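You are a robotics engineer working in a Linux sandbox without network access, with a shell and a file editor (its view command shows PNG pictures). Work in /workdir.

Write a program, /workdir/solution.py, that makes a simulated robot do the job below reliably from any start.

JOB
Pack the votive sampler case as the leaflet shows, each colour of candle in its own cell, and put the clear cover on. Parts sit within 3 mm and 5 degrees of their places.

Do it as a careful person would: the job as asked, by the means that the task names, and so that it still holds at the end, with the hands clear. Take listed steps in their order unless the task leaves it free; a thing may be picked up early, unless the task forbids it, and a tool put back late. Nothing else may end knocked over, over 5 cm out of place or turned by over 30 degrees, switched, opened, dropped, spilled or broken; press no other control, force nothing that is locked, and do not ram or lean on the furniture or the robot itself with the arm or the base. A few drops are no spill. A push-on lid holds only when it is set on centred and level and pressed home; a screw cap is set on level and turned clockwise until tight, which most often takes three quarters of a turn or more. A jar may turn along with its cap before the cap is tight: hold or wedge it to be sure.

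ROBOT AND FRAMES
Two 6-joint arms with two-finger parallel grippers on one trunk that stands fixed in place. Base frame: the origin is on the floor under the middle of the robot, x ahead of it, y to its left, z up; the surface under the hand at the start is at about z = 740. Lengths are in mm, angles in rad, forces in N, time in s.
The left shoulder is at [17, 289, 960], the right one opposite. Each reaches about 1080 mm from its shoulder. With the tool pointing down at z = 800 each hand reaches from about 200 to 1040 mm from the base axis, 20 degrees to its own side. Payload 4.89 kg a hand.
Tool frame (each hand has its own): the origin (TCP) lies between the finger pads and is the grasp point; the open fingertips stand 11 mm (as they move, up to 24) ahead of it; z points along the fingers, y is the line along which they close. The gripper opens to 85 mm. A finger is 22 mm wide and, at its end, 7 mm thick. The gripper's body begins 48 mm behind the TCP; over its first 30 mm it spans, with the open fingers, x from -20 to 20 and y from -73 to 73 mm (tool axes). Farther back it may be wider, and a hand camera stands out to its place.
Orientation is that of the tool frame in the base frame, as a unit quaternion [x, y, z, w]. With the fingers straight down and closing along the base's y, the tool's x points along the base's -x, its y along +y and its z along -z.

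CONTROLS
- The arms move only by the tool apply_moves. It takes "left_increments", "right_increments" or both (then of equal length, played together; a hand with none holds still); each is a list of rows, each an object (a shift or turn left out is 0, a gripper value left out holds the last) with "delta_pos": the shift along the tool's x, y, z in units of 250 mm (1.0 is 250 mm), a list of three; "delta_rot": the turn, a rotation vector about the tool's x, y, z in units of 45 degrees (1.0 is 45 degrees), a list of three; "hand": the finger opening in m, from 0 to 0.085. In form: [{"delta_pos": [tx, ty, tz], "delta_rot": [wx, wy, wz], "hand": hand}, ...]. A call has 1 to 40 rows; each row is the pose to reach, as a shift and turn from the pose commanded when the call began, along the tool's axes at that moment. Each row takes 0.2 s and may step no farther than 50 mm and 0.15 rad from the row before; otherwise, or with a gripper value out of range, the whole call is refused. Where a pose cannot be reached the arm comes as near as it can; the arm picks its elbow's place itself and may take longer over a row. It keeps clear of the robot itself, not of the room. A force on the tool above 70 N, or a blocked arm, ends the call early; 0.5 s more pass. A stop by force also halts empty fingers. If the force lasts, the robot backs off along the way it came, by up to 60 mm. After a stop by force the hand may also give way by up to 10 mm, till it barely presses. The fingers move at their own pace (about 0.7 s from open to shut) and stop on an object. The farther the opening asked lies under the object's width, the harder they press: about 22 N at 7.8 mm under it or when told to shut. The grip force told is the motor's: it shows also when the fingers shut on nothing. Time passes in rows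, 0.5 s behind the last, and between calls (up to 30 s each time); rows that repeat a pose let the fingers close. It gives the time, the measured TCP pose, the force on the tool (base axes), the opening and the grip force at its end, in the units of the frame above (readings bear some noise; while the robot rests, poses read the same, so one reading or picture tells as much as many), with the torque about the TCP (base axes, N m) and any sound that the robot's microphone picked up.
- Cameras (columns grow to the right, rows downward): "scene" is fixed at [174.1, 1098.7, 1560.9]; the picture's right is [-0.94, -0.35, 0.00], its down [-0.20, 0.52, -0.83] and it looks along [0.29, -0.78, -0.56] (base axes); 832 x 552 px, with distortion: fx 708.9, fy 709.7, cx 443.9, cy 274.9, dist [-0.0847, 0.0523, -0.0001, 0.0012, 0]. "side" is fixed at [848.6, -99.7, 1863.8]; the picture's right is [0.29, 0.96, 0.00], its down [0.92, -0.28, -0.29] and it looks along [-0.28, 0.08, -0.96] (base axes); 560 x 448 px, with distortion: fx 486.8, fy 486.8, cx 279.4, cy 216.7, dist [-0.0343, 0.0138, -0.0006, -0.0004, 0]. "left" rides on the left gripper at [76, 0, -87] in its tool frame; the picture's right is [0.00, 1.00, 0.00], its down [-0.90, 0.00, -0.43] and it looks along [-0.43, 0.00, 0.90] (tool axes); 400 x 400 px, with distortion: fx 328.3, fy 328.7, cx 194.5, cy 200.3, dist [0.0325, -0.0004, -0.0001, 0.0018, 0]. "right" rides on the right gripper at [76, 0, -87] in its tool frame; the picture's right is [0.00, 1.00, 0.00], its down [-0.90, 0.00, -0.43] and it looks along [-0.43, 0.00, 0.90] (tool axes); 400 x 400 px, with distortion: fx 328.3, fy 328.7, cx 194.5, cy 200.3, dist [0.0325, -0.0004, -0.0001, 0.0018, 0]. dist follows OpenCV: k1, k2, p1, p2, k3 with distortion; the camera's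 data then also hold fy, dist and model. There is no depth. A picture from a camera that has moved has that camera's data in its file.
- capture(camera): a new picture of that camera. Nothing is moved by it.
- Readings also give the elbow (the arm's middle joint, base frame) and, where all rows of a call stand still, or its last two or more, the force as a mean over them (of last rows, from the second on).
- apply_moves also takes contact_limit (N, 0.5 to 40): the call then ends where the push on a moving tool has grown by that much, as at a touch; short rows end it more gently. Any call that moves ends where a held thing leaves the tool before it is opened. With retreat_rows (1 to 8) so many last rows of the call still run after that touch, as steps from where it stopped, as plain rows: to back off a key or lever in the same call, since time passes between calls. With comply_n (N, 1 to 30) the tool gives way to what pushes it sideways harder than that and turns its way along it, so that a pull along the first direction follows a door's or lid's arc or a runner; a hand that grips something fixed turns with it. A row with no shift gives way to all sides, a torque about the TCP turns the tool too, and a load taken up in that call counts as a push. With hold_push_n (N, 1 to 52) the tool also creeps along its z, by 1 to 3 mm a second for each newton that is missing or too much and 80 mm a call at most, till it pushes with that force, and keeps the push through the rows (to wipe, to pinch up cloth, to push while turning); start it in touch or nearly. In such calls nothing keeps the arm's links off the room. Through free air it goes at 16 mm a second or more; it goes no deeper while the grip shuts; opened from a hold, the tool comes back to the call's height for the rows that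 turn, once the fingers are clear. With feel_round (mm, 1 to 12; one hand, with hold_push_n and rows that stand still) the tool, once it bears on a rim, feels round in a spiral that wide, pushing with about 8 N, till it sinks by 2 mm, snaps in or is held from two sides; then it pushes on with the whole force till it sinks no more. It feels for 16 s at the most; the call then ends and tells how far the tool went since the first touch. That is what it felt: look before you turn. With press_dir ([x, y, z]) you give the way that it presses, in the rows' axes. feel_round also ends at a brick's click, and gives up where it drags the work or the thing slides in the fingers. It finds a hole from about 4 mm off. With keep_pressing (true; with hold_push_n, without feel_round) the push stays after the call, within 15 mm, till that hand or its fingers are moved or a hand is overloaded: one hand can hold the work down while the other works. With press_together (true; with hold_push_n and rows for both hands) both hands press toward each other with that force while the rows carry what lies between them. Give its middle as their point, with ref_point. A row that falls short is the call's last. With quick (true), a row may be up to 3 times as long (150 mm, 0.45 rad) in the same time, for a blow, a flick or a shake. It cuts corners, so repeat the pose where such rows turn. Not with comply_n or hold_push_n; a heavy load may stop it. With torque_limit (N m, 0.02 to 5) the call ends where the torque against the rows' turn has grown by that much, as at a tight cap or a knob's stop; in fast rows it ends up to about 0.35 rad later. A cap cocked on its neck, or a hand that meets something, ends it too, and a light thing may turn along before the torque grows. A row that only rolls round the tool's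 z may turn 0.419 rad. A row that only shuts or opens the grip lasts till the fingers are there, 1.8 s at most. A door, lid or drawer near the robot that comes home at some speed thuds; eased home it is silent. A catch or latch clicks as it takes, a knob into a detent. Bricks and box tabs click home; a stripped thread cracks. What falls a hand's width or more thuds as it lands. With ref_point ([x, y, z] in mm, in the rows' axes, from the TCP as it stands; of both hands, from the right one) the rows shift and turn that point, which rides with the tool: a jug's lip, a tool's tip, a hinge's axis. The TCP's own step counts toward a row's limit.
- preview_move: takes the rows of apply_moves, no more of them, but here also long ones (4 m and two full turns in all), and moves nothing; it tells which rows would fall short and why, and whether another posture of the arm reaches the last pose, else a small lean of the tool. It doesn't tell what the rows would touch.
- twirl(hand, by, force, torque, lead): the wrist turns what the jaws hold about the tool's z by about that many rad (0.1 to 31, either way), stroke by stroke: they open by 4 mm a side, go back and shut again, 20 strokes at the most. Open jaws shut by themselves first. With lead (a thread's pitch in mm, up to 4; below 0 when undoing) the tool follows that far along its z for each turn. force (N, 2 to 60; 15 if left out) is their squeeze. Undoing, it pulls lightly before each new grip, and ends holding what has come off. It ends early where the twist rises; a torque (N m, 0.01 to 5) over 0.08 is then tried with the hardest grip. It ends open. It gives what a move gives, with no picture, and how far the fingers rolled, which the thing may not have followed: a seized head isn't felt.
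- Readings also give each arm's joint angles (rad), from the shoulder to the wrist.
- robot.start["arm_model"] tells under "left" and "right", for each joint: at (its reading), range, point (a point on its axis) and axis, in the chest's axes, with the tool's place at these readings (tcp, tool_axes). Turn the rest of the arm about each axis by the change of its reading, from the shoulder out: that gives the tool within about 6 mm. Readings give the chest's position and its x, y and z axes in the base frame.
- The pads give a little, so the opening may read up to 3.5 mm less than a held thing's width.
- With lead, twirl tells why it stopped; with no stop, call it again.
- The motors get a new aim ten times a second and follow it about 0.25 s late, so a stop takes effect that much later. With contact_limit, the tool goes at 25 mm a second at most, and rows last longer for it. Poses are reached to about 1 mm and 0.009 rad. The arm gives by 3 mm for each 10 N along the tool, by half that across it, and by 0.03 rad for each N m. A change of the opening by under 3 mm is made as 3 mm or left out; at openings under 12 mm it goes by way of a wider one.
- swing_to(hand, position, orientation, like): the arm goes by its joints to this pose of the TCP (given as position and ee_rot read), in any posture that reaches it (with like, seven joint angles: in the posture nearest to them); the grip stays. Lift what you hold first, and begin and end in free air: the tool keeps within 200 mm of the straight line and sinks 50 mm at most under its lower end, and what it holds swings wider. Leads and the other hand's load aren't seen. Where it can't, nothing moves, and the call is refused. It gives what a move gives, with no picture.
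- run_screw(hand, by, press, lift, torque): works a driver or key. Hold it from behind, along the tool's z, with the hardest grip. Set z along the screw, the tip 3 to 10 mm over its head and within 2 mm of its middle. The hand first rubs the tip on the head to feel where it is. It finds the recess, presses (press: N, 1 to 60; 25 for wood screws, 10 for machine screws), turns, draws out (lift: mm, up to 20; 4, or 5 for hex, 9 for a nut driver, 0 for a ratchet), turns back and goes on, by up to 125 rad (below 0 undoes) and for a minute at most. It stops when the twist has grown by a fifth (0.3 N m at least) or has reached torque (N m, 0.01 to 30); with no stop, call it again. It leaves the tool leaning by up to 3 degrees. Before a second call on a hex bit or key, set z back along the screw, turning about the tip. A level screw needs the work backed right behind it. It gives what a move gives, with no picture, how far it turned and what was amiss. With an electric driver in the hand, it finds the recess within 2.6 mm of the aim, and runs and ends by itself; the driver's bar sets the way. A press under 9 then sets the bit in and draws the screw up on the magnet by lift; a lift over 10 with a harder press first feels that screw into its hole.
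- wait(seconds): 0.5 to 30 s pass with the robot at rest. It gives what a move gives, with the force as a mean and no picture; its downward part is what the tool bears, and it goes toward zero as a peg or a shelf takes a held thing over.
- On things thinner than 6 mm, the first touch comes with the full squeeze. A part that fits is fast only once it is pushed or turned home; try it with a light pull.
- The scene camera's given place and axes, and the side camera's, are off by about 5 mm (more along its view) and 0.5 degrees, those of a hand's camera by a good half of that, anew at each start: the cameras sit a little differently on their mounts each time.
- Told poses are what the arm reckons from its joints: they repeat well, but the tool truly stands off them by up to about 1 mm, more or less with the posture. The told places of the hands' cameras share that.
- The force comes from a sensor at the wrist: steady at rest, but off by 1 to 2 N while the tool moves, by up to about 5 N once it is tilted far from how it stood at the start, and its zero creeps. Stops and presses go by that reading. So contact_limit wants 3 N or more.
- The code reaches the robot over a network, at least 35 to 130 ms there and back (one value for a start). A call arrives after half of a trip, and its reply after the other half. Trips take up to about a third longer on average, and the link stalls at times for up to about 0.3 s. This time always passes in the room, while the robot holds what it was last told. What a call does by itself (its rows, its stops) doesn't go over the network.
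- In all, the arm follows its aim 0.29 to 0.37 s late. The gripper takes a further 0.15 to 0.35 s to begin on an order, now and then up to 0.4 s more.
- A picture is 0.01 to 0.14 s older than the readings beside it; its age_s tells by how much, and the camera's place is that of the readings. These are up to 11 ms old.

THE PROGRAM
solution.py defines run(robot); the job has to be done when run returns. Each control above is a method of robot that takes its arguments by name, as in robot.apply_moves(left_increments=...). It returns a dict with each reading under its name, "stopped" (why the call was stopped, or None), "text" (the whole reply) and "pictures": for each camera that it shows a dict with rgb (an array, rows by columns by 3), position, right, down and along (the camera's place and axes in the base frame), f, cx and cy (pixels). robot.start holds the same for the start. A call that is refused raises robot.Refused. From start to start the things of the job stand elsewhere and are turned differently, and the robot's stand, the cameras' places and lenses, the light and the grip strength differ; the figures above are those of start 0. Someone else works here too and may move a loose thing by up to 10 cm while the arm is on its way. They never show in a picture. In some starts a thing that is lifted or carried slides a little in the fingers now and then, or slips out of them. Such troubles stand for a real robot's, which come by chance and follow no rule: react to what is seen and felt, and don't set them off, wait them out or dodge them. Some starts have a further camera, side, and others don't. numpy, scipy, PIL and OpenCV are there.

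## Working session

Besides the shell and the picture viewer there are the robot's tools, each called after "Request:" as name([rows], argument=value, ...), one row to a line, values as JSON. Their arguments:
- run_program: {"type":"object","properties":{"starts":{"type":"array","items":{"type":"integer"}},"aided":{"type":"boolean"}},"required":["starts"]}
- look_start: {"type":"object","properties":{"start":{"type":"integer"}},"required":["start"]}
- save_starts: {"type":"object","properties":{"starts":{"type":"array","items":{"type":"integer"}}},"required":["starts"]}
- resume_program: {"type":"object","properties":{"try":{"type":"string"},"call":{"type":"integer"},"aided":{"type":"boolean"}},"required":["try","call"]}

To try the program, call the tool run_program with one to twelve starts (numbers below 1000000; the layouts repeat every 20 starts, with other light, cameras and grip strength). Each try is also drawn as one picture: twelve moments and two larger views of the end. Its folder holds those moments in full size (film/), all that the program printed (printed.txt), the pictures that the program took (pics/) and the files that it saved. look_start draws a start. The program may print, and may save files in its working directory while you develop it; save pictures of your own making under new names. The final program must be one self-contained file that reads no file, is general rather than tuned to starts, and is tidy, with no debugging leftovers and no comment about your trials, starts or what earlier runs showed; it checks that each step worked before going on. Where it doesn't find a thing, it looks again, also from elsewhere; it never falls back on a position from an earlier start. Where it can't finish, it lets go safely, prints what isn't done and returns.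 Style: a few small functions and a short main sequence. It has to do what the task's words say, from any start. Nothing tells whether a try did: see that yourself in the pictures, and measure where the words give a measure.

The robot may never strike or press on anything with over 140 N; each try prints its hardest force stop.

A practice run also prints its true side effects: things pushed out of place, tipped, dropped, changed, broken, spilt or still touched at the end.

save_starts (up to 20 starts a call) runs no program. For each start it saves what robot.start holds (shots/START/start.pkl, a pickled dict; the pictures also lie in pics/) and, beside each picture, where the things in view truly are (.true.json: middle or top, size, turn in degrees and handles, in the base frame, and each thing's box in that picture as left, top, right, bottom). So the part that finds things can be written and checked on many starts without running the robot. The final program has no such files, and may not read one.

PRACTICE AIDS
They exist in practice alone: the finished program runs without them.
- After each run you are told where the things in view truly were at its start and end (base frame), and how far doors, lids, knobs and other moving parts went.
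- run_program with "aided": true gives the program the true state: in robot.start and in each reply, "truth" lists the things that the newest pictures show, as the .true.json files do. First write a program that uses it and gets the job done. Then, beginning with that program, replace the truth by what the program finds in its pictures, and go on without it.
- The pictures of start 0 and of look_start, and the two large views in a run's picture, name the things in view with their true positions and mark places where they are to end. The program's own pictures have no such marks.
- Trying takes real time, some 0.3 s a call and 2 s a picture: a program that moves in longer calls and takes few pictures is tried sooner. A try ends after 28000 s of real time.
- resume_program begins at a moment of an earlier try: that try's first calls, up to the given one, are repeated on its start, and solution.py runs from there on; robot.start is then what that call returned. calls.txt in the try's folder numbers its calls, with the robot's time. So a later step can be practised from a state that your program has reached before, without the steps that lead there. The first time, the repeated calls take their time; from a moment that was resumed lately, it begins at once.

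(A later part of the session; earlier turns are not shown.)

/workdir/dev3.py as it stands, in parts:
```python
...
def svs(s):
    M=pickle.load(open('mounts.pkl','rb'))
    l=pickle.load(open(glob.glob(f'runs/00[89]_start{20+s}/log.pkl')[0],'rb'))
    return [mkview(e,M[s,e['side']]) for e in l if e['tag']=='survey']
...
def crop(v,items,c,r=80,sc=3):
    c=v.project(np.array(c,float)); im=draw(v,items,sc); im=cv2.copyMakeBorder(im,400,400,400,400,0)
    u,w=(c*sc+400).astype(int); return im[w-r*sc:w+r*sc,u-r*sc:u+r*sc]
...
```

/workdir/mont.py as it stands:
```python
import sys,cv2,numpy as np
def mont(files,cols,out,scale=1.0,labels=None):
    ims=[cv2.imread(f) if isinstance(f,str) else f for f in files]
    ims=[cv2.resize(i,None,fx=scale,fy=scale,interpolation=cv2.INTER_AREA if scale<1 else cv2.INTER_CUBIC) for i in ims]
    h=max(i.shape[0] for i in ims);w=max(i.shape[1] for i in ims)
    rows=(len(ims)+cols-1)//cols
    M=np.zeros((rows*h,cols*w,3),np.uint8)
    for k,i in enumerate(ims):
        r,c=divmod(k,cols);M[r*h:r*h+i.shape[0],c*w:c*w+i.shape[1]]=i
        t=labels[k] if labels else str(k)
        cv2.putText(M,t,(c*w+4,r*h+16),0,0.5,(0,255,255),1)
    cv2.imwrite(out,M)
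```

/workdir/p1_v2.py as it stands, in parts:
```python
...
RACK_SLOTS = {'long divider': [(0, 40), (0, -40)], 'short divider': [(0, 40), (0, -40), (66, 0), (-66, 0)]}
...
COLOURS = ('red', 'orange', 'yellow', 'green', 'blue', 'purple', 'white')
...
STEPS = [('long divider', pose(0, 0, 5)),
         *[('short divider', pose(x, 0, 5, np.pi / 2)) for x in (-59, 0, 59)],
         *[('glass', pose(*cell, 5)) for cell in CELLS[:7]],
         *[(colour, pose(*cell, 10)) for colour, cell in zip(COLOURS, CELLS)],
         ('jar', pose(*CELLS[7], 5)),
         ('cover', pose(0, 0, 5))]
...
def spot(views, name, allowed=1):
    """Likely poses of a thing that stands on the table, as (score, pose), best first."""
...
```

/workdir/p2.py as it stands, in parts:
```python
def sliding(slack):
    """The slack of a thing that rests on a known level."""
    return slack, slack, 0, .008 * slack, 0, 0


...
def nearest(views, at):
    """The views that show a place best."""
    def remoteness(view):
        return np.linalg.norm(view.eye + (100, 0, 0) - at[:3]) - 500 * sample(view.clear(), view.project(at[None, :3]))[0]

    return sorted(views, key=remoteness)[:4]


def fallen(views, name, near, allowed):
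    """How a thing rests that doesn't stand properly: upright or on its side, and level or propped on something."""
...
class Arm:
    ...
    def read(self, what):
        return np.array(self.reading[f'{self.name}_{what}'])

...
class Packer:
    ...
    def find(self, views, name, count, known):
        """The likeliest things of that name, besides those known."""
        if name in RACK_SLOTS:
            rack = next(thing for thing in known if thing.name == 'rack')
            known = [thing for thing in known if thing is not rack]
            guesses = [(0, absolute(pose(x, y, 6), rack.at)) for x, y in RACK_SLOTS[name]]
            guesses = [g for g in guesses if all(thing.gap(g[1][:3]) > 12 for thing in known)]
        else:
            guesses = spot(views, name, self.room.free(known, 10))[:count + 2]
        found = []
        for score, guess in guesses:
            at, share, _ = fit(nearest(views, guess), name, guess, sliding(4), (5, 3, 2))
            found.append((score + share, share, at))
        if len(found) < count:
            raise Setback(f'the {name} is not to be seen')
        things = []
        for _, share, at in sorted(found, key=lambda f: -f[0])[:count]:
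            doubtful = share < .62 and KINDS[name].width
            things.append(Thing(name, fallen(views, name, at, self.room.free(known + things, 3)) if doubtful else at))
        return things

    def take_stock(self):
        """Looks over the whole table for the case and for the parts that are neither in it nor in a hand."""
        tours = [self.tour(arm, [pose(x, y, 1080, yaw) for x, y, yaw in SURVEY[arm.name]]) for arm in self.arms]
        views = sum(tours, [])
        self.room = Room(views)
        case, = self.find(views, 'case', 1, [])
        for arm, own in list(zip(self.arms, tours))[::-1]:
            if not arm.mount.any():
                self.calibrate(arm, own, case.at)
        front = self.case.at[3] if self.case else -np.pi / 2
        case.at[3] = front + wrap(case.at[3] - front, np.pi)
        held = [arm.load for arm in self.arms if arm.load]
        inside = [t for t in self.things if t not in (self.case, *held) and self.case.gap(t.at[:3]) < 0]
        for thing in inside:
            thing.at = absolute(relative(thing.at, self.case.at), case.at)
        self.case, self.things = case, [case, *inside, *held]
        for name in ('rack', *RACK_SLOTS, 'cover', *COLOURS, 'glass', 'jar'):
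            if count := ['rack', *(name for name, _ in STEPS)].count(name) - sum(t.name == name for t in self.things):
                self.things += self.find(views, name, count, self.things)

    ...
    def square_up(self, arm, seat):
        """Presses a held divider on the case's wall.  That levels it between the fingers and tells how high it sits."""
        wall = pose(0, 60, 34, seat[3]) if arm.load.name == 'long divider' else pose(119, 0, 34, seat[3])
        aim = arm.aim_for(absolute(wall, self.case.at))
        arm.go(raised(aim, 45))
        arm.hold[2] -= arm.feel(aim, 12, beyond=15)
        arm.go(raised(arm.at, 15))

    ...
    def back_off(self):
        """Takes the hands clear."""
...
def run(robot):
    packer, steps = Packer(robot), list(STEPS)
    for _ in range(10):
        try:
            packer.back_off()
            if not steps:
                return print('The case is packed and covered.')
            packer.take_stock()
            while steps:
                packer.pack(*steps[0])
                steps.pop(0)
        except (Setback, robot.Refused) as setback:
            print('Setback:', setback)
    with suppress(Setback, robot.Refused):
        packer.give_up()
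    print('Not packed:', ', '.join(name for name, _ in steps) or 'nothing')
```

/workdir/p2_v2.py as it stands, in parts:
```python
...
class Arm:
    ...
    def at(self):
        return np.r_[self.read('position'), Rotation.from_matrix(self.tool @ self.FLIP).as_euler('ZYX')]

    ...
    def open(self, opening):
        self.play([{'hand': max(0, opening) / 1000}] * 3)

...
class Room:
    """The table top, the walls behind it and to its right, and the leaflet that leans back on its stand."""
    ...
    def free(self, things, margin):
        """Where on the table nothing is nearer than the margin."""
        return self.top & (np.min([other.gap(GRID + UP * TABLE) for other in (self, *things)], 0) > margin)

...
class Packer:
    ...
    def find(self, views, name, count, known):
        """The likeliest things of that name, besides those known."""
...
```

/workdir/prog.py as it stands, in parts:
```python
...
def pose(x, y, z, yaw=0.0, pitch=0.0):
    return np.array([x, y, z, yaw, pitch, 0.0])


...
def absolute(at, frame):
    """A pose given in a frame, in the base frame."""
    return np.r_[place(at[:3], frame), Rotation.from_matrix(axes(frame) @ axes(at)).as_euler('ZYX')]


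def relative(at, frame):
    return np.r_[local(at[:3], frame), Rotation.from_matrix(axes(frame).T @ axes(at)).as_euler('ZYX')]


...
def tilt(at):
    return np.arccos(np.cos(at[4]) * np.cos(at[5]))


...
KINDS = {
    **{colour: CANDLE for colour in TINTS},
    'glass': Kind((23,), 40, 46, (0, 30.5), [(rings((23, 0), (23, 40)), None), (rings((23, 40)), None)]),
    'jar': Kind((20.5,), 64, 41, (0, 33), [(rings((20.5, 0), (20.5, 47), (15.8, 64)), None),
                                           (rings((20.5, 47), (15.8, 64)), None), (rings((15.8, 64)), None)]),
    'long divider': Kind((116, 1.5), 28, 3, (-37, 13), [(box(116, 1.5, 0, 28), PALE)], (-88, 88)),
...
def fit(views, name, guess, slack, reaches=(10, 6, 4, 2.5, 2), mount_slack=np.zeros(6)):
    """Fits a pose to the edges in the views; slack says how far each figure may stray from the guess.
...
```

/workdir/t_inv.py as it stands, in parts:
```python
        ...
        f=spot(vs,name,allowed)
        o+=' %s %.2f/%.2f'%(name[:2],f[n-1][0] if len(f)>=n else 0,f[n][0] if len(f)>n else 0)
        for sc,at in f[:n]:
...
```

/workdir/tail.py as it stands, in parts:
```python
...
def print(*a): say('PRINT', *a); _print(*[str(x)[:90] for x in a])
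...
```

```bash
cd /workdir && cat mk.sh tail.py drop.py t_plan.py dev3.py dev4.py; ls; ls runs
```

```text
cd /workdir; cat p1.py p2.py > prog.py; cat p1.py p2.py tail.py > solution.py; python3 -m py_compile solution.py


# ======== development hooks
import pickle, time, traceback, functools
np.set_printoptions(precision=1, suppress=True, linewidth=200)
LOG, STATE = [], dict(t=0, call=0, ctx=[], truth=None)
TRACE = []
def say(*a): TRACE.append(' '.join(map(str, ['%4.0f c%-3d' % (STATE['t'], STATE['call']), *a])))
_print = print
def print(*a): say('PRINT', *a); _print(*[str(x)[:90] for x in a])
def fmt(at): return '(%.1f %.1f %.1f | %.1f %.1f %.1f)' % (*at[:3], *np.degrees(at[3:6]))
def trace(cls, name, show=None):
    f = getattr(cls, name)
    @functools.wraps(f)
    def g(self, *a, **k):
        STATE['ctx'].append(name)
        try: r = f(self, *a, **k)
        finally: STATE['ctx'].pop()
        if show: show(self, r, *a, **k)
        return r
    setattr(cls, name, g)
_play = Arm.play
def play(self, rows, **k):
    r = _play(self, rows, **k); STATE['t'] = self.reading['time_s']; STATE['call'] += 1
    snd = [l for l in self.reading['text'].split('\n') if 'sound' in l.lower() or 'heard' in l.lower()]
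    if snd or (r and 'changed by as much' not in r): say('!! STOP', STATE['ctx'], r, snd, fmt(self.at), self.read('opening'))
    return r
Arm.play = play
def look(self):
    r = self.robot.capture(camera=self.name); STATE['call'] += 1
    v = View(r['pictures'][self.name], self.mount, self.at, self.read('opening'))
    t = r.get('truth'); t = t['things'] if isinstance(t, dict) else t
    v.entry = dict(tag='/'.join(STATE['ctx']), side=self.name, pic=v.picture, hand=self.at, opening=self.read('opening'), mount=self.mount, truth=t, fits=[], n=len(LOG), call=STATE['call'], load=self.load and (self.load.name, self.hold))
    LOG.append(v.entry)
    return v
Arm.look = look
TRUE = {'case': 'sampler case', 'glass': 'votive glass', **{c: 'votive candle' for c in COLOURS}}
def err(entry, name, at):
    ts = [t for t in entry['truth'] or [] if t['name'] == TRUE.get(name, name)]
    if not ts: return ''
    mid = place((0, 0, 27 if name in COLOURS else KINDS[name].height / 2), at)
    t = min(ts, key=lambda t: np.linalg.norm(mid - t['centre']))
    d = mid - t['centre']
    return ' err %s tilt %s' % (d @ axes(pose(0, 0, 0, entry['hand'][3])), t['tilt']) if np.linalg.norm(d) < 35 else ''
_measure = measure
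def measure(views, name, guess, slack):
    at, q = _measure(views, name, guess, slack)
    e = views[-1].entry; e['fits'].append(dict(name=name, guess=guess.copy(), at=at.copy(), q=q, slack=slack, blocked=list(views[-1].blocked), ns=[v.entry['n'] for v in views]))
    say('   #%d %s %s q%.2f d%s%s' % (e['n'], name, fmt(at), q, np.r_[local(at[:3], guess), np.degrees(at[3:5] - guess[3:5])], err(e, name, at)))
    return at, q
trace(Arm, 'ease', lambda s, r, h: say('   ease %.1f' % (s.at[2] - h)))
trace(Packer, 'hand_over', lambda s, r, a: say('handed over', r.name, fmt(r.at), r.read('opening')))
trace(Packer, 'drag_clear', lambda s, r, t: say('dragged', t.name))
trace(Arm, 'feel', lambda s, r, *a, **k: say('   feel %.1f %s F%s' % (r, 'touch' if s.reading['stopped'] else '', s.read('force'))))
trace(Packer, 'take_stock', lambda s, r, *a: say('stock', ' '.join('%s%s' % (t.name, t.at[:2].round() if tilt(t.at) < .01 else fmt(t.at)) for t in s.things if not t.packed)))
trace(Packer, 'pick', lambda s, r, t: say('picked', t.name, r.name, fmt(r.at), r.read('opening')))
for n in ('tour', 'calibrate', 'insert', 'back_off'): trace(Packer, n)
trace(Packer, 'set_down', lambda s, r, a, aim: say('set down', fmt(a.at)))
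for n in ('sits_right', 'press_home'): trace(Packer, n, lambda s, r, a, t, seat: say('seated', t.name, r, (relative(t.at, s.case.at) - seat)[:2]))
trace(Packer, 'pack')
_fallen = fallen
def fallen(views, name, near, allowed):
    at = _fallen(views, name, near, allowed); say('   fallen?', name, fmt(near), '->', fmt(at)); return at
_run = run
def run(robot):
    try: _run(robot)
    except Exception: say(traceback.format_exc()); _print(traceback.format_exc()[-600:])
    finally: pickle.dump(LOG, open('log.pkl', 'wb')); say('END cpu %.0f' % time.process_time()); open('trace.txt', 'w').write('\n'.join(TRACE) + '\n')

# ======== recovery practice: lets chosen parts fall once
import random
def practice(robot, names):
    global run
    rng = random.Random(float(robot.start['left_position'][0]) + float(robot.start['pictures']['left']['rgb'].mean()))
    todo = set(names)
    _pack, _pick = Packer.pack, Packer.pick
    seen = set()
    def pack(self, name, seat):
        if name in KEEP and name not in seen:
            _pack(self, name, seat); seen.add(name)
    def pick(self, thing):
        arm = _pick(self, thing)
        if thing.name in todo and tilt(arm.hold) < .1:
            todo.remove(thing.name)
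            if thing.round:
                arm.go(raised(arm.at, -35) + np.array([0, 0, 0, 0, rng.uniform(.75, .9), 0]))
            elif thing.name == 'cover':
                arm.go(arm.at + pose(*(self.case.at - arm.at)[:2] * rng.uniform(.25, .5), 0, rng.uniform(-.3, .3)))
            else:
                arm.go(absolute(pose(rng.uniform(-8, 8), rng.uniform(-12, 12), rng.uniform(-30, 0), rng.uniform(-.1, .1), rng.uniform(-.2, .2)), arm.at))
            arm.open(thing.width + 25); arm.load = None; arm.go(raised(arm.at, 40))
            raise Setback('practice drop of the ' + thing.name)
        return arm
    Packer.pack, Packer.pick = pack, pick
_run2 = run
def run(robot):
    practice(robot, DROP); _run2(robot)
from dev3 import *
import time,sys
W=pickle.load(open('worlds.pkl','rb'))
_f=prog.fallen; calls=[]
def f(views,name,near,allowed):
    at=_f(views,name,near,allowed); calls.append('%s%s'%(name,'' if tilt(at)<.01 else ' TILT %.2f'%tilt(at))); return at
prog.fallen=f
for s in map(int,sys.argv[1:]):
    vs=svs(s); t0=time.time(); P=Packer(Fake); P.room=Room(vs); names=[n for n,_ in STEPS]; calls.clear()
    for name in ('case','rack', *RACK_SLOTS, 'cover', *COLOURS, 'glass', 'jar'):
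        P.things+=P.find(vs,name,['case','rack',*names].count(name),P.things)
    e2=[min(np.hypot(*(t.at[:2]-at[:2])) for t in P.things if t.name==n) for n,at in W[s]['things']]
    o='%d vs old %.1f t %.1f %s:'%(s,max(e2),time.time()-t0,calls); t0=time.time()
    P.case=P.things[0]
    for name in names:
        thing=min((t for t in P.things if t.name == name), key=lambda t: np.linalg.norm((t.at - P.case.at)[:2]))
        c=P.plan(P.arms,thing.grasps(),thing)
        if not c: o+=' %s NONE%s'%(name,thing.at[:2].round())
        elif abs(c[1][4])>.1: o+=' %s(%s l%.2f)'%(name,c[0].name[0],c[1][4])
        P.things.remove(thing)
    print(o,'%.1f'%(time.time()-t0),flush=True)
import pickle, glob, json
from mont import mont
from prog import *
import prog
np.set_printoptions(precision=2,suppress=True,linewidth=200)
def log(run): return pickle.load(open(glob.glob(f'runs/{run}*/log.pkl')[0],'rb'))
def bgr(rgb): return np.ascontiguousarray(rgb[...,::-1])
def mkview(e,mount=None):
    hand=e['hand'] if 'hand' in e else np.r_[e['p'],Rotation.from_matrix(e['R']@Arm.FLIP).as_euler('ZYX')]
    return View(e['pic'],e.get('mount',np.zeros(6)) if mount is None else mount,hand,e['opening'])
def draw(v,items=(),scale=1,mask=False):
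    im=bgr(v.picture['rgb']).copy()
    if mask:
        m=v.clear()<.5; im[m]=im[m]*.7+(40,0,0)
    im=cv2.resize(im,None,fx=scale,fy=scale,interpolation=cv2.INTER_CUBIC)
    for k,(name,at) in enumerate(items):
        uv=np.vstack([outline(v,h,np.r_[at,np.zeros(6)])[1] for h,c in KINDS[name].outlines])
        for q in (uv+.5)*scale-.5:
            if 0<=q[0]<im.shape[1]-1 and 0<=q[1]<im.shape[0]-1:
                i,j=int(round(q[1])),int(round(q[0])); im[i:i+1+(scale>1),j:j+1+(scale>1)]=[(0,255,0),(255,0,255),(0,255,255)][k%3]
    return im
def show(run,ns,cols=4,scale=1,out='v/a.png'):
    l=log(run); mont([draw(mkview(l[n]),[(f['name'],f['at']) for f in l[n]['fits']],scale) for n in ns],cols,out,labels=[str(n) for n in ns])
def svs(s):
    M=pickle.load(open('mounts.pkl','rb'))
    l=pickle.load(open(glob.glob(f'runs/00[89]_start{20+s}/log.pkl')[0],'rb'))
    return [mkview(e,M[s,e['side']]) for e in l if e['tag']=='survey']
class Fake:
    start={}
def crop(v,items,c,r=80,sc=3):
    c=v.project(np.array(c,float)); im=draw(v,items,sc); im=cv2.copyMakeBorder(im,400,400,400,400,0)
    u,w=(c*sc+400).astype(int); return im[w-r*sc:w+r*sc,u-r*sc:u+r*sc]
def truepose(e,name,near):
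    tn={'case':'sampler case','glass':'votive glass',**{c:'votive candle' for c in COLOURS}}.get(name,name)
    h=27 if name in COLOURS else KINDS[name].height/2
    ts=[t for t in e['truth'] if t['name']==tn]
    if not ts: return None
    t=min(ts,key=lambda t:np.linalg.norm(near[:3]+UP*h-t['centre']))
    if np.linalg.norm(near[:3]+UP*h-t['centre'])>25: return None
    return pose(*(t['centre']-UP*h),near[3]),t['tilt']
from dev3 import *
import time
def surveys(run):
    l=log(run); S=[]; 
    es=[e for e in l if e['tag'].endswith('take_stock/tour')]
    M={e['side']:e['mount'] for e in l}
    return [[mkview(e,M[e['side']]) for e in es[i:i+12]] for i in range(0,len(es),12)]
def near(vs,g): return sorted(vs, key=lambda view: np.linalg.norm(view.eye + (100, 0, 0) - g[:3]))[:4]
def lying(kind,x,y,yaw): return absolute(pose(0,0,-kind.height/2),np.array([x,y,TABLE+kind.half[-1],yaw,0,np.pi/2]))
if __name__=='__main__':
    vs=surveys('013_start51')[-1]; at=lying(KINDS['short divider'],651,218,np.radians(-96))
    for v in near(vs,at):
        print('tint',sample(v.tint,v.project(place([(x,1.5,14) for x in (-40,-20,20,40)],at))).mean(0),'table',sample(v.tint,v.project(place([(x,0,42) for x in (-40,-20,20,40)],at))).mean(0))
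    print(fit(near(vs,at),'short divider',at,(4,4,4,.05,.05,.1),(5,3,2))[:2])
    vs=surveys('012_start47')[-1]; g=pose(446,491,740)
    print([(round(s,2),a[:2]) for s,a in spot(vs,'glass') if np.linalg.norm(a[:2]-g[:2])<30])
    t=time.time(); print('standing',fit(near(vs,g),'glass',g,sliding('glass',4),(5,3,2))[:2],time.time()-t)
    for yaw in np.arange(0,6.28,.5236):
        a,q,_=fit(near(vs,g),'glass',lying(KINDS['glass'],446,491,yaw),(5,5,0,.3,0,0),(8,5,3,2)); print('%.0f -> %.0f q %.2f'%(np.degrees(yaw),np.degrees(a[3]),q))
    vs=surveys('013_start50')[-1]
    s,g=spot(vs,'cover')[0]; print(s,g,fit(near(vs,g),'cover',g,sliding('cover',4),(5,3,2))[:2])
    a,q,_=fit(near(vs,g),'cover',g,(15,15,10,.1,.2,.2),(8,5,3,2,2)); print(a[:3],np.degrees(a[3:]),q)
    l=log('013_start50'); a,q,_=fit([mkview(l[n]) for n in (143,144,157,158)],'cover',a,(8,8,8,.1,.1,.1)); print(a[:3],np.degrees(a[3:]),q)
__pycache__
base.py
col.py
dev.py
dev2.py
dev3.py
dev4.py
drop.py
e1.py
fit_case.py
geo.py
mk.sh
mont.py
mounts.pkl
p1.py
p1_old.py
p1_v2.py
p1_vision.py
p2.py
p2_v2.py
pics
prog.py
runs
shots
solution.py
start0
t_after.py
t_cal.py
t_close.py
t_det.py
t_div.py
t_f.py
t_inv.py
t_leaf.py
t_p2.py
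t_phys.py
t_plan.py
t_prof.py
t_re.py
t_room.py
t_shape.py
t_show.py
t_slip.py
t_survey.py
t_wall.py
t_x.py
t_zoom.py
tail.py
v
vis.py
worlds.pkl
002_start0
003_start0
003_start1
004_start0
004_start1
004_start10
004_start12
004_start17
004_start19
004_start2
004_start7
005_start0
006_start1
007_start0
008_start20
008_start21
008_start22
008_start23
008_start24
008_start25
008_start26
008_start27
008_start28
008_start29
009_start30
009_start31
009_start32
009_start33
009_start34
009_start35
009_start36
009_start37
009_start38
009_start39
010_start24
011_start40
012_start41
012_start44
012_start46
012_start47
013_start42
013_start43
013_start45
013_start48
013_start49
013_start50
013_start51
013_start52
013_start53
013_start54
013_start55
013_start56
014_start56
015_start56
016_start56
017_start56
```

```bash
cd /workdir && sh mk.sh && cat > t_reg.py <<'EOF'
from dev3 import *
import time,sys
W=pickle.load(open('worlds.pkl','rb'))
for s in map(int,sys.argv[1:]):
    vs=svs(s); P=Packer(Fake); P.room=Room(vs); names=[n for n,_ in STEPS]
    _fit=prog.fit
    for name in ('case','rack', *RACK_SLOTS, 'cover', *COLOURS, 'glass', 'jar'):
        rec=[]
        def f(views,nm,guess,slack,*a,**k):
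            r=_fit(views,nm,guess,slack,*a,**k); rec.append((guess,r[0],r[1])); return r
        prog.fit=f
        cnt=['case','rack',*names].count(name)
        new=P.find(vs,name,cnt,P.things)
        prog.fit=_fit
        old=[at for n,at in W[s]['things'] if n==name]
        bad=[t for t in new if min(np.hypot(*(t.at[:2]-at[:2])) for at in old)>5 or tilt(t.at)>.01]
        if bad:
            print(s,name,'old',[a[:2].round() for a in old],'bad',[t.at for t in bad])
            if name not in RACK_SLOTS: print('   spots',[(round(float(sc),2),g[:2]) for sc,g in spot(vs,name,P.room.free(P.things,10))[:cnt+2]])
            for g,a,q in rec[:cnt+2]: print('      ',g[:2],a[:2],round(q,2))
            print('      best later', sorted([(round(q,2),list(a.round(2))) for g,a,q in rec[cnt+2:]],reverse=True)[:2])
        P.things+=new
EOF
OMP_NUM_THREADS=1 python3 t_reg.py 9 14 17 8 > /tmp/a.txt & OMP_NUM_THREADS=1 python3 t_reg.py 18 0 16 > /tmp/b.txt; wait; cat /tmp/a.txt /tmp/b.txt | sed 's/np.float64//g'; grep -n "def find" -A22 p2_v2.py; grep -n "def nearest" -A5 p2_v2.py p1_v2.py
```

```text
222:    def find(self, views, name, count, known):
223-        """The likeliest things of that name, besides those known."""
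224-        if name in RACK_SLOTS:
225-            rack = next(thing for thing in known if thing.name == 'rack')
226-            guesses = [(0, absolute(pose(x, y, 6), rack.at)) for x, y in RACK_SLOTS[name]]
227-            guesses = [g for g in guesses if all(t.gap(g[1][:3]) > 12 for t in known if t is not rack)]
228-        else:
229-            guesses = spot(views, name, self.room.free(known, 10))[:count + 2]
230-        found = []
231-        for score, guess in guesses:
232-            nearest = sorted(views, key=lambda view: np.linalg.norm(view.eye + (100, 0, 0) - guess[:3]))[:4]
233-            at, share, _ = fit(nearest, name, guess, standing(name, 4), (5, 3, 2))
234-            found.append((score + share, at))
235-        if len(found) < count:
236-            raise Setback(f'the {name} is not to be seen')
237-        return [Thing(name, at) for _, at in sorted(found, key=lambda f: -f[0])[:count]]
238-
239-    def take_stock(self):
240-        """Looks over the whole table for the case and for the parts that are neither in it nor in a hand."""
241-        tours = [self.tour(arm, [pose(x, y, 1080, yaw) for x, y, yaw in SURVEY[arm.name]]) for arm in self.arms]
242-        views = sum(tours, [])
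243-        self.room = Room(views)
244-        case, = self.find(views, 'case', 1, [])Traceback (most recent call last):
  File "/workdir/t_reg.py", line 16, in <module>
    bad=[t for t in new if min(np.hypot(*(t.at[:2]-at[:2])) for at in old)>5 or tilt(t.at)>.01]
                           ~~~^^^^^^^^^^^^^^^^^^^^^^^^^^^^^^^^^^^^^^^^^^^^
ValueError: min() iterable argument is empty
Traceback (most recent call last):
  File "/workdir/t_reg.py", line 16, in <module>
    bad=[t for t in new if min(np.hypot(*(t.at[:2]-at[:2])) for at in old)>5 or tilt(t.at)>.01]
                           ~~~^^^^^^^^^^^^^^^^^^^^^^^^^^^^^^^^^^^^^^^^^^^^
ValueError: min() iterable argument is empty
```

```bash
cd /workdir && sed -i 's/^        bad=\[t for t in new if min/        bad=[t for t in new if old and min/' t_reg.py; python3 -c "
import pickle; W=pickle.load(open('worlds.pkl','rb')); print([n for n,a in W[0]['things']])"; OMP_NUM_THREADS=1 python3 t_reg.py 9 14 17 8 > /tmp/a.txt & OMP_NUM_THREADS=1 python3 t_reg.py 18 0 16 > /tmp/b.txt; wait; cat /tmp/a.txt /tmp/b.txt | sed 's/np.float64//g'
```

```text
['case', 'rack', 'cover', 'red', 'orange', 'yellow', 'green', 'blue', 'purple', 'white', 'glass', 'glass', 'glass', 'glass', 'glass', 'glass', 'glass', 'jar']
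9 white old [array([634., 257.])] bad [array([ 803.89, -351.89,  740.  ,    0.  ,    0.  ,    0.  ])]
   spots [(0.71, array([634., 257.])), (0.7, array([616., 182.])), (0.69, array([ 805., -352.]))]
       [634. 257.] [636.47 256.27] 0.47
       [616. 182.] [615.01 182.85] 0.62
       [ 805. -352.] [ 803.89 -351.89] 0.84
      best later []
9 glass old [array([616., 179.]), array([961., 215.]), array([526., 227.]), array([826., 479.]), array([688., 362.]), array([556., 347.]), array([ 808., -352.])] bad [array([635.44, 259.49, 740.  ,   0.03,   0.  ,   0.  ])]
   spots [(0.96, array([616., 179.])), (0.96, array([961., 215.])), (0.95, array([637., 260.])), (0.94, array([526., 227.])), (0.94, array([826., 479.])), (0.92, array([688., 362.])), (0.86, array([556., 347.])), (0.41, array([793., 629.])), (0.41, array([838., 629.]))]
       [616. 179.] [614.83 179.99] 0.71
       [961. 215.] [960.36 216.03] 0.81
       [637. 260.] [635.44 259.49] 0.74
       [526. 227.] [527.52 226.6 ] 0.75
       [826. 479.] [825.37 480.14] 0.75
       [688. 362.] [686.88 362.68] 0.79
       [556. 347.] [553.71 347.99] 0.75
       [793. 629.] [795.43 629.05] 0.38
       [838. 629.] [839.4  629.82] 0.47
      best later []
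9 jar old [array([ 787., -271.])] bad [array([ 793.46, -271.6 ,  740.  ,   -0.01,    0.  ,    0.  ])]
   spots [(0.54, array([ 787., -271.])), (0.41, array([ 331., -505.])), (0.39, array([1069.,  608.]))]
       [ 787. -271.] [ 793.46 -271.6 ] 0.77
       [ 331. -505.] [ 328.55 -503.73] 0.27
       [1069.  608.] [1066.1   608.93] 0.51
      best later []
14 white old [array([586., 230.])] bad [array([ 715.16, -534.  ,  740.  ,   -0.  ,    0.  ,    0.  ])]
   spots [(0.65, array([586., 230.])), (0.58, array([694., 131.])), (0.58, array([ 721., -535.]))]
       [586. 230.] [584.61 231.2 ] 0.45
       [694. 131.] [693.17 129.75] 0.37
       [ 721. -535.] [ 715.16 -534.  ] 0.9
      best later []
14 glass old [array([991., 209.]), array([859., 518.]), array([691., 128.]), array([745., 353.]), array([607., 302.]), array([574., 401.]), array([ 721., -535.])] bad [array([583.2 , 229.69, 740.  ,  -0.01,   0.  ,   0.  ])]
   spots [(0.96, array([991., 209.])), (0.95, array([583., 230.])), (0.94, array([859., 518.])), (0.94, array([691., 128.])), (0.93, array([745., 353.])), (0.91, array([607., 302.])), (0.85, array([574., 401.])), (0.42, array([790., 632.])), (0.41, array([841., 629.]))]
       [991. 209.] [989.57 209.08] 0.8
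       [583. 230.] [583.2  229.69] 0.66
       [859. 518.] [858.36 518.85] 0.75
       [691. 128.] [691.24 127.88] 0.78
       [745. 353.] [744.93 352.02] 0.78
       [607. 302.] [607.46 301.12] 0.75
       [574. 401.] [573.42 400.65] 0.74
       [790. 632.] [788.99 631.5 ] 0.27
       [841. 629.] [842.54 631.15] 0.36
      best later []
14 jar old [array([ 889., -274.])] bad [array([ 896.78, -273.23,  740.  ,   -0.  ,    0.  ,    0.  ])]
   spots [(0.58, array([ 889., -274.])), (0.42, array([1075.,  608.])), (0.4, array([ 328., -505.]))]
       [ 889. -274.] [ 896.78 -273.23] 0.76
       [1075.  608.] [1074.04  607.02] 0.15
       [ 328. -505.] [ 325.75 -504.99] 0.26
      best later []
17 case old [array([547.,  -4.])] bad [array([551.78,  -2.03, 740.  ,   0.02,   0.  ,   0.  ])]
   spots [(0.73, array([547.,  -4.])), (0.12, array([1051., -544.])), (0.11, array([388., 332.]))]
       [547.  -4.] [551.78  -2.03] 0.79
       [1051. -544.] [1057.25 -544.16] 0.06
       [388. 332.] [390.28 333.35] 0.05
      best later []
17 white old [array([610., 203.])] bad [array([ 676.02, -448.39,  740.  ,    0.  ,    0.  ,    0.  ])]
   spots [(0.69, array([610., 203.])), (0.54, array([688., 254.])), (0.53, array([ 682., -445.]))]
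       [610. 203.] [608.28 204.15] 0.58
       [688. 254.] [687.09 255.29] 0.59
       [ 682. -445.] [ 676.02 -448.39] 0.75
      best later []
17 glass old [array([967., 251.]), array([733., 497.]), array([685., 254.]), array([826., 530.]), array([625., 329.]), array([697., 407.]), array([ 679., -448.])] bad [array([608.32, 201.75, 740.  ,   0.  ,   0.  ,   0.  ])]
   spots [(0.95, array([967., 251.])), (0.94, array([610., 203.])), (0.94, array([733., 497.])), (0.93, array([685., 254.])), (0.92, array([826., 530.])), (0.91, array([625., 329.])), (0.89, array([697., 407.])), (0.42, array([793., 629.])), (0.39, array([844., 629.]))]
       [967. 251.] [967.39 250.06] 0.82
       [610. 203.] [608.32 201.75] 0.75
       [733. 497.] [731.82 497.87] 0.77
       [685. 254.] [685.11 254.76] 0.83
       [826. 530.] [824.17 531.43] 0.85
       [625. 329.] [625.56 328.57] 0.8
       [697. 407.] [695.05 407.62] 0.81
       [793. 629.] [794.   627.92] 0.47
       [844. 629.] [843.45 627.96] 0.41
      best later []
8 short divider old [] bad [array([667.4 , 279.54, 754.8 ,   1.55,   0.  ,  -0.03])]
       [669.77 280.53] [669.14 279.79] 0.61
       [710.82 345.89] [709.73 344.74] 0.73
       [708.71 213.9 ] [707.71 213.15] 0.75
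       [669.14 279.79] [669.13 279.79] 0.62
       [669.14 279.79] [667.4  279.54] 0.87
      best later [((0.69), [(795.26), (501.66), (739.68), (-1.61), (-0.01), (1.35)]), ((0.69), [(767.99), (502.83), (745.84), (1.53), (0.01), (1.79)])]
18 white old [array([646., 242.])] bad [array([ 705.46, -503.19,  740.  ,    0.  ,    0.  ,    0.  ])]
   spots [(0.78, array([646., 242.])), (0.66, array([ 709., -502.])), (0.62, array([559., 143.]))]
       [646. 242.] [647.82 241.17] 0.38
       [ 709. -502.] [ 705.46 -503.19] 0.89
       [559. 143.] [557.65 143.26] 0.44
      best later []
18 glass old [array([970., 314.]), array([559., 140.]), array([748., 242.]), array([646., 341.]), array([703., 446.]), array([544., 251.]), array([ 712., -502.])] bad [array([646.78, 245.36, 740.  ,  -0.04,   0.  ,   0.  ])]
   spots [(0.95, array([970., 314.])), (0.94, array([559., 140.])), (0.94, array([646., 245.])), (0.93, array([748., 242.])), (0.91, array([646., 341.])), (0.9, array([703., 446.])), (0.9, array([544., 251.])), (0.41, array([793., 629.])), (0.4, array([838., 629.]))]
       [970. 314.] [969.56 313.54] 0.8
       [559. 140.] [557.82 140.73] 0.63
       [646. 245.] [646.78 245.36] 0.71
       [748. 242.] [745.89 240.92] 0.74
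       [646. 341.] [646.15 340.77] 0.74
       [703. 446.] [701.05 445.24] 0.81
       [544. 251.] [542.7  252.38] 0.72
       [793. 629.] [793.54 629.35] 0.4
       [838. 629.] [837.35 630.03] 0.37
      best later []
18 jar old [array([ 331., -505.])] bad [array([ 896.66, -228.71,  740.  ,    0.01,    0.  ,    0.  ])]
   spots [(0.44, array([ 331., -505.])), (0.41, array([1066.,  605.])), (0.38, array([ 895., -235.]))]
       [ 331. -505.] [ 331.28 -503.94] 0.23
       [1066.  605.] [1063.86  604.45] 0.29
       [ 895. -235.] [ 896.66 -228.71] 0.73
      best later []
0 short divider old [] bad [array([ 749.4 , -229.72,  741.5 ,   -1.59,    0.  ,    1.57])]
       [747.68 261.81] [748.25 261.  ] 0.67
       [787.04 328.19] [787.41 327.47] 0.57
       [788.32 196.2 ] [789.41 196.03] 0.76
       [787.41 327.47] [788.18 327.43] 0.53
       [787.41 327.47] [789.55 327.29] 0.71
      best later [((0.71), [(722.14), (-228.34), (741.45), (1.55), (0.01), (1.64)]), ((0.7), [(749.75), (-229.41), (739.89), (-1.59), (-0.01), (1.51)])]
0 jar old [array([ 463., -154.])] bad [array([ 469.05, -150.53,  740.  ,   -0.  ,    0.  ,    0.  ])]
   spots [(0.62, array([ 463., -154.])), (0.5, array([982., 557.])), (0.46, array([781., 614.]))]
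       [ 463. -154.] [ 469.05 -150.53] 0.89
       [982. 557.] [984.44 558.36] 0.43
       [781. 614.] [780.26 612.54] 0.38
      best later []
16 case old [array([532., -34.])] bad [array([537.14, -34.96, 740.  ,  -0.03,   0.  ,   0.  ])]
   spots [(0.68, array([532., -34.])), (0.12, array([1021., -538.]))]
       [532. -34.] [537.14 -34.96] 0.81
       [1021. -538.] [1021.66 -538.  ] 0.12
      best later []
16 white old [array([613., 197.])] bad [array([615.57, 218.94, 758.5 ,   0.08,   0.  ,   1.57])]
   spots [(0.63, array([613., 197.])), (0.6, array([529., 209.])), (0.57, array([982., 284.]))]
       [613. 197.] [611.74 198.46] 0.57
       [529. 209.] [527.91 211.03] 0.47
       [982. 284.] [981.7  284.28] 0.53
      best later [((0.66), [(615.57), (218.94), (758.5), (0.08), (0.0), (1.57)]), ((0.66), [(614.11), (218.6), (761.36), (0.05), (0.09), (1.61)])]
16 glass old [array([424., 206.]), array([469., 539.]), array([526., 209.]), array([598., 317.]), array([550., 431.]), array([982., 284.]), array([ 379., -301.])] bad [array([ 382.16, -280.62,  763.  ,    0.09,    0.  ,    1.57])]
   spots [(0.98, array([424., 206.])), (0.97, array([469., 539.])), (0.93, array([526., 209.])), (0.91, array([598., 317.])), (0.89, array([550., 431.])), (0.86, array([982., 284.])), (0.64, array([ 379., -301.])), (0.4, array([745., 629.])), (0.37, array([289., 629.]))]
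       [424. 206.] [422.92 205.73] 0.8
       [469. 539.] [468.82 538.56] 0.77
       [526. 209.] [526.29 208.57] 0.79
       [598. 317.] [596.86 316.06] 0.78
       [550. 431.] [549.86 431.05] 0.79
       [982. 284.] [981.6  283.28] 0.79
       [ 379. -301.] [ 381.42 -300.55] 0.48
       [745. 629.] [747.36 628.48] 0.42
       [289. 629.] [290.59 629.25] 0.27
      best later [((0.59), [(383.3), (-280.39), (761.41), (-0.02), (-0.18), (1.61)]), ((0.55), [(383.95), (-320.25), (760.52), (-3.09), (0.14), (1.57)])]
16 jar old [array([ 595., -280.])] bad [array([ 601.39, -281.34,  740.  ,    0.01,    0.  ,    0.  ])]
   spots [(0.57, array([ 595., -280.])), (0.4, array([982., 605.])), (0.34, array([ 910., -583.]))]
       [ 595. -280.] [ 601.39 -281.34] 0.86
       [982. 605.] [986.94 604.78] 0.35
       [ 910. -583.] [ 906.48 -578.24] 0.39
      best later []
```

```bash
cd /workdir && python3 - <<'EOF'
s=open('p2.py').read()
s=s.replace('''    def find(self, views, name, count, known):
        """The likeliest things of that name, besides those known."""''','''    def find(self, views, name, count, known, suspect=None):
        """The likeliest things of that name, besides those known.  One of the suspect's kind may have fallen."""''')
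s=s.replace("guesses = spot(views, name, self.room.free(known, 10))[:count + 2]","guesses = spot(views, name, self.room.free(known, 10))[:10]")
s=s.replace("doubtful = share < .62 and KINDS[name].width","doubtful = name == suspect and share < .62")
s=s.replace("def take_stock(self):","def take_stock(self, suspect):")
s=s.replace("for name in ('rack', *RACK_SLOTS, 'cover', *COLOURS, 'glass', 'jar'):","for name in ('rack', 'cover', *COLOURS, 'glass', 'jar', *RACK_SLOTS):")
s=s.replace("self.things += self.find(views, name, count, self.things)","self.things += self.find(views, name, count, self.things, suspect)")
s=s.replace('''    for _ in range(10):
        try:
            packer.back_off()''','''    for attempt in range(10):
        try:
            packer.back_off()''')
s=s.replace("packer.take_stock()","packer.take_stock(suspect=attempt and steps[0][0])")
open('p2.py','w').write(s)
EOF
sh mk.sh; cat > t_inv2.py <<'EOF'
from dev3 import *
import time,sys
for s in map(int,sys.argv[1:]):
    vs=svs(s); P=Packer(Fake); P.room=Room(vs); names=[n for n,_ in STEPS]; t0=time.time()
    _fit=prog.fit; _spot=prog.spot; o=''
    for name in ('case','rack', 'cover', *COLOURS, 'glass', 'jar', *RACK_SLOTS):
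        rec=[]; sc=[]
        def f(views,nm,guess,slack,*a,**k):
            r=_fit(views,nm,guess,slack,*a,**k); rec.append((r[0],r[1])); return r
        def g(*a):
            r=_spot(*a); sc[:]=[x[0] for x in r]; return r
        prog.fit=f; prog.spot=g
        cnt=['case','rack',*names].count(name)
        new=P.find(vs,name,cnt,P.things)
        prog.fit=_fit; prog.spot=_spot
        tot=sorted([(q+(sc[i] if sc else 0),q) for i,(a,q) in enumerate(rec)],reverse=True)+[(0,0)]
        o+=' %s %.2f/%.2f'%(name[:3],min(q for _,q in tot[:cnt]),tot[cnt-1][0]-tot[cnt][0])
        P.things+=new
    print(s,'%.0fs'%(time.time()-t0),o.replace('0.','.'),flush=True)
EOF
OMP_NUM_THREADS=1 python3 t_inv2.py 0 1 2 3 4 5 6 7 8 9 > /tmp/a.txt & OMP_NUM_THREADS=1 python3 t_inv2.py 10 11 12 13 14 15 16 17 18 19 > /tmp/b.txt; wait; cat /tmp/a.txt /tmp/b.txt
```

```text
0 6s  cas .69/1.41 rac .49/.84 cov .87/.47 red .90/1.24 ora .91/1.07 yel .90/1.15 gre .94/1.20 blu .91/1.21 pur .97/1.34 whi .90/.72 gla .64/.67 jar .89/.58 lon .72/.38 sho .57/.57
1 6s  cas .79/1.19 rac .52/.76 cov .82/.62 red .98/1.15 ora .91/1.13 yel .96/1.12 gre .90/1.00 blu .93/1.20 pur .96/1.14 whi .91/.66 gla .70/.80 jar .45/.25 lon .80/.43 sho .64/.64
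2 6s  cas .77/1.36 rac .58/1.00 cov .76/.59 red .90/1.09 ora .90/.99 yel .88/1.00 gre .94/1.24 blu .95/1.35 pur .86/1.23 whi .89/.50 gla .75/.90 jar .78/.55 lon .69/.24 sho .74/.74
3 7s  cas .76/1.32 rac .59/.83 cov .83/.59 red .96/.89 ora .85/1.06 yel .84/.93 gre .94/1.05 blu .82/1.03 pur .97/1.20 whi .89/.57 gla .75/.92 jar .77/.62 lon .69/.29 sho .69/.69
4 6s  cas .71/1.39 rac .50/.83 cov .88/.61 red .92/.85 ora .92/.96 yel .90/.91 gre .96/1.00 blu .94/.96 pur .91/1.07 whi .85/.74 gla .67/.82 jar .50/.38 lon .75/.44 sho .62/.62
5 6s  cas .77/1.42 rac .47/.80 cov .84/.59 red .96/1.30 ora .86/1.17 yel .84/1.07 gre .90/1.25 blu .96/1.34 pur .96/1.31 whi .93/.56 gla .73/.90 jar .73/.48 lon .78/.42 sho .73/.73
6 6s  cas .63/1.07 rac .60/.86 cov .91/.69 red .93/1.03 ora .91/1.02 yel .94/1.06 gre .97/.99 blu .93/.92 pur .96/1.12 whi .88/.45 gla .73/.81 jar .69/.65 lon .69/.29 sho .72/.72
7 6s  cas .73/1.15 rac .55/.81 cov .89/.52 red .96/.95 ora .88/.94 yel .87/.85 gre .97/.99 blu .96/1.08 pur .97/1.07 whi .92/.41 gla .66/.62 jar .85/.50 lon .78/.42 sho .65/.65
8 6s  cas .73/1.39 rac .45/.87 cov .78/.61 red .83/1.10 ora .81/1.10 yel .89/1.21 gre .95/1.27 blu .95/1.34 pur .90/1.26 whi .81/.36 gla .63/1.02 jar .80/.72 lon .74/.38 sho .61/.61
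9 7s  cas .81/1.23 rac .57/.83 cov .91/.68 red .97/.88 ora .96/1.02 yel .81/.87 gre .97/.90 blu .90/1.11 pur .90/1.12 whi .84/.20 gla .71/.73 jar .77/.41 lon .65/.27 sho .71/.71
10 6s  cas .74/1.50 rac .58/.94 cov .89/.55 red .97/1.78 ora .90/1.59 yel .82/1.43 gre .94/1.69 blu .99/1.84 pur .96/1.77 whi .87/.41 gla .69/.68 jar .81/.39 lon .55/.09 sho .74/.74
11 6s  cas .68/1.39 rac .56/.96 cov .84/.85 red .86/.99 ora .92/1.13 yel .89/.86 gre .97/1.11 blu .89/1.16 pur .99/1.26 whi .93/.55 gla .73/1.10 jar .65/.50 lon .79/.40 sho .75/.75
12 6s  cas .80/1.42 rac .45/.86 cov .70/.30 red .94/.99 ora .87/.95 yel .87/.69 gre .96/1.10 blu .88/1.02 pur .93/1.10 whi .94/.45 gla .66/1.14 jar .48/.16 lon .85/.51 sho .65/.65
13 6s  cas .68/1.36 rac .52/.92 cov .81/.75 red .83/1.11 ora .84/1.17 yel .92/1.23 gre .90/1.20 blu .94/1.26 pur .94/1.36 whi .93/.72 gla .71/1.20 jar .83/.79 lon .77/.40 sho .71/.71
14 6s  cas .78/1.27 rac .53/.78 cov .89/.69 red .88/1.38 ora .91/1.30 yel .80/1.15 gre .93/1.24 blu .94/1.26 pur .88/1.33 whi .90/.37 gla .66/.81 jar .76/.64 lon .64/.25 sho .67/.67
15 7s  cas .74/1.39 rac .46/.91 cov .83/.45 red .93/1.17 ora .95/1.11 yel .93/1.17 gre .93/1.12 blu .98/1.16 pur .97/1.21 whi .96/.59 gla .70/1.07 jar .89/.64 lon .82/.33 sho .78/.78
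16 7s  cas .81/1.26 rac .57/.97 cov .88/.62 red .85/1.02 ora .93/1.01 yel .96/1.21 gre .99/1.06 blu .97/1.21 pur .86/1.02 whi .85/.21 gla .73/.84 jar .86/.68 lon .84/.44 sho .71/.71
17 7s  cas .79/1.35 rac .58/.79 cov .70/.43 red .74/.94 ora .74/.89 yel .77/1.06 gre .76/1.00 blu .97/1.15 pur .82/1.02 whi .75/.01 gla .75/.80 jar .71/.37 lon .65/.27 sho .72/.72
18 7s  cas .72/1.20 rac .50/.59 cov .93/.70 red .92/.71 ora .88/.90 yel .88/.97 gre .92/1.07 blu .93/1.03 pur .96/1.15 whi .89/.38 gla .63/.76 jar .73/.26 lon .61/.28 sho .63/.63
19 6s  cas .76/1.23 rac .54/.79 cov .85/.48 red .85/.98 ora .92/.98 yel .93/.88 gre .90/1.01 blu .88/.95 pur .91/1.03 whi .90/.47 gla .71/.72 jar .82/.58 lon .82/.44 sho .69/.69
```

```bash
cd /workdir && cat > t_x.py <<'EOF'
from dev3 import *
ims=[]
for s in (10,18):
    vs=svs(s); P=Packer(Fake); P.room=Room(vs)
    for name in ('case','rack'): P.things+=P.find(vs,name,1,P.things)
    rack=P.things[1]
    its=[]
    for x,y in RACK_SLOTS['long divider']:
        g=absolute(pose(x,y,6),rack.at)
        for nm in RACK_SLOTS:
            at,q,_=fit(nearest(vs,g),nm,g,sliding(4),(5,3,2)); print(s,y,nm,round(q,2),relative(at,rack.at)[:4])
            if nm[0]=='l': its.append((nm,at))
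    ims+=[crop(v,its,rack.at[:3],110,2) for v in nearest(vs,rack.at)]
mont(ims,4,'v/a.png')
EOF
python3 t_x.py
```

```text
10 40 long divider 0.45 [ 2.63 39.37  6.   -0.  ]
10 40 short divider 0.76 [ 0.94 39.36  6.    0.  ]
10 -40 long divider 0.55 [  1.07 -40.21   6.    -0.  ]
10 -40 short divider 0.41 [  0.09 -41.71   6.    -0.01]
18 40 long divider 0.32 [ 0.   39.36  6.    0.  ]
18 40 short divider 0.75 [-0.69 39.52  6.   -0.  ]
18 -40 long divider 0.61 [ -0.55 -39.62   6.    -0.  ]
18 -40 short divider 0.42 [ -1.02 -39.94   6.    -0.01]
```

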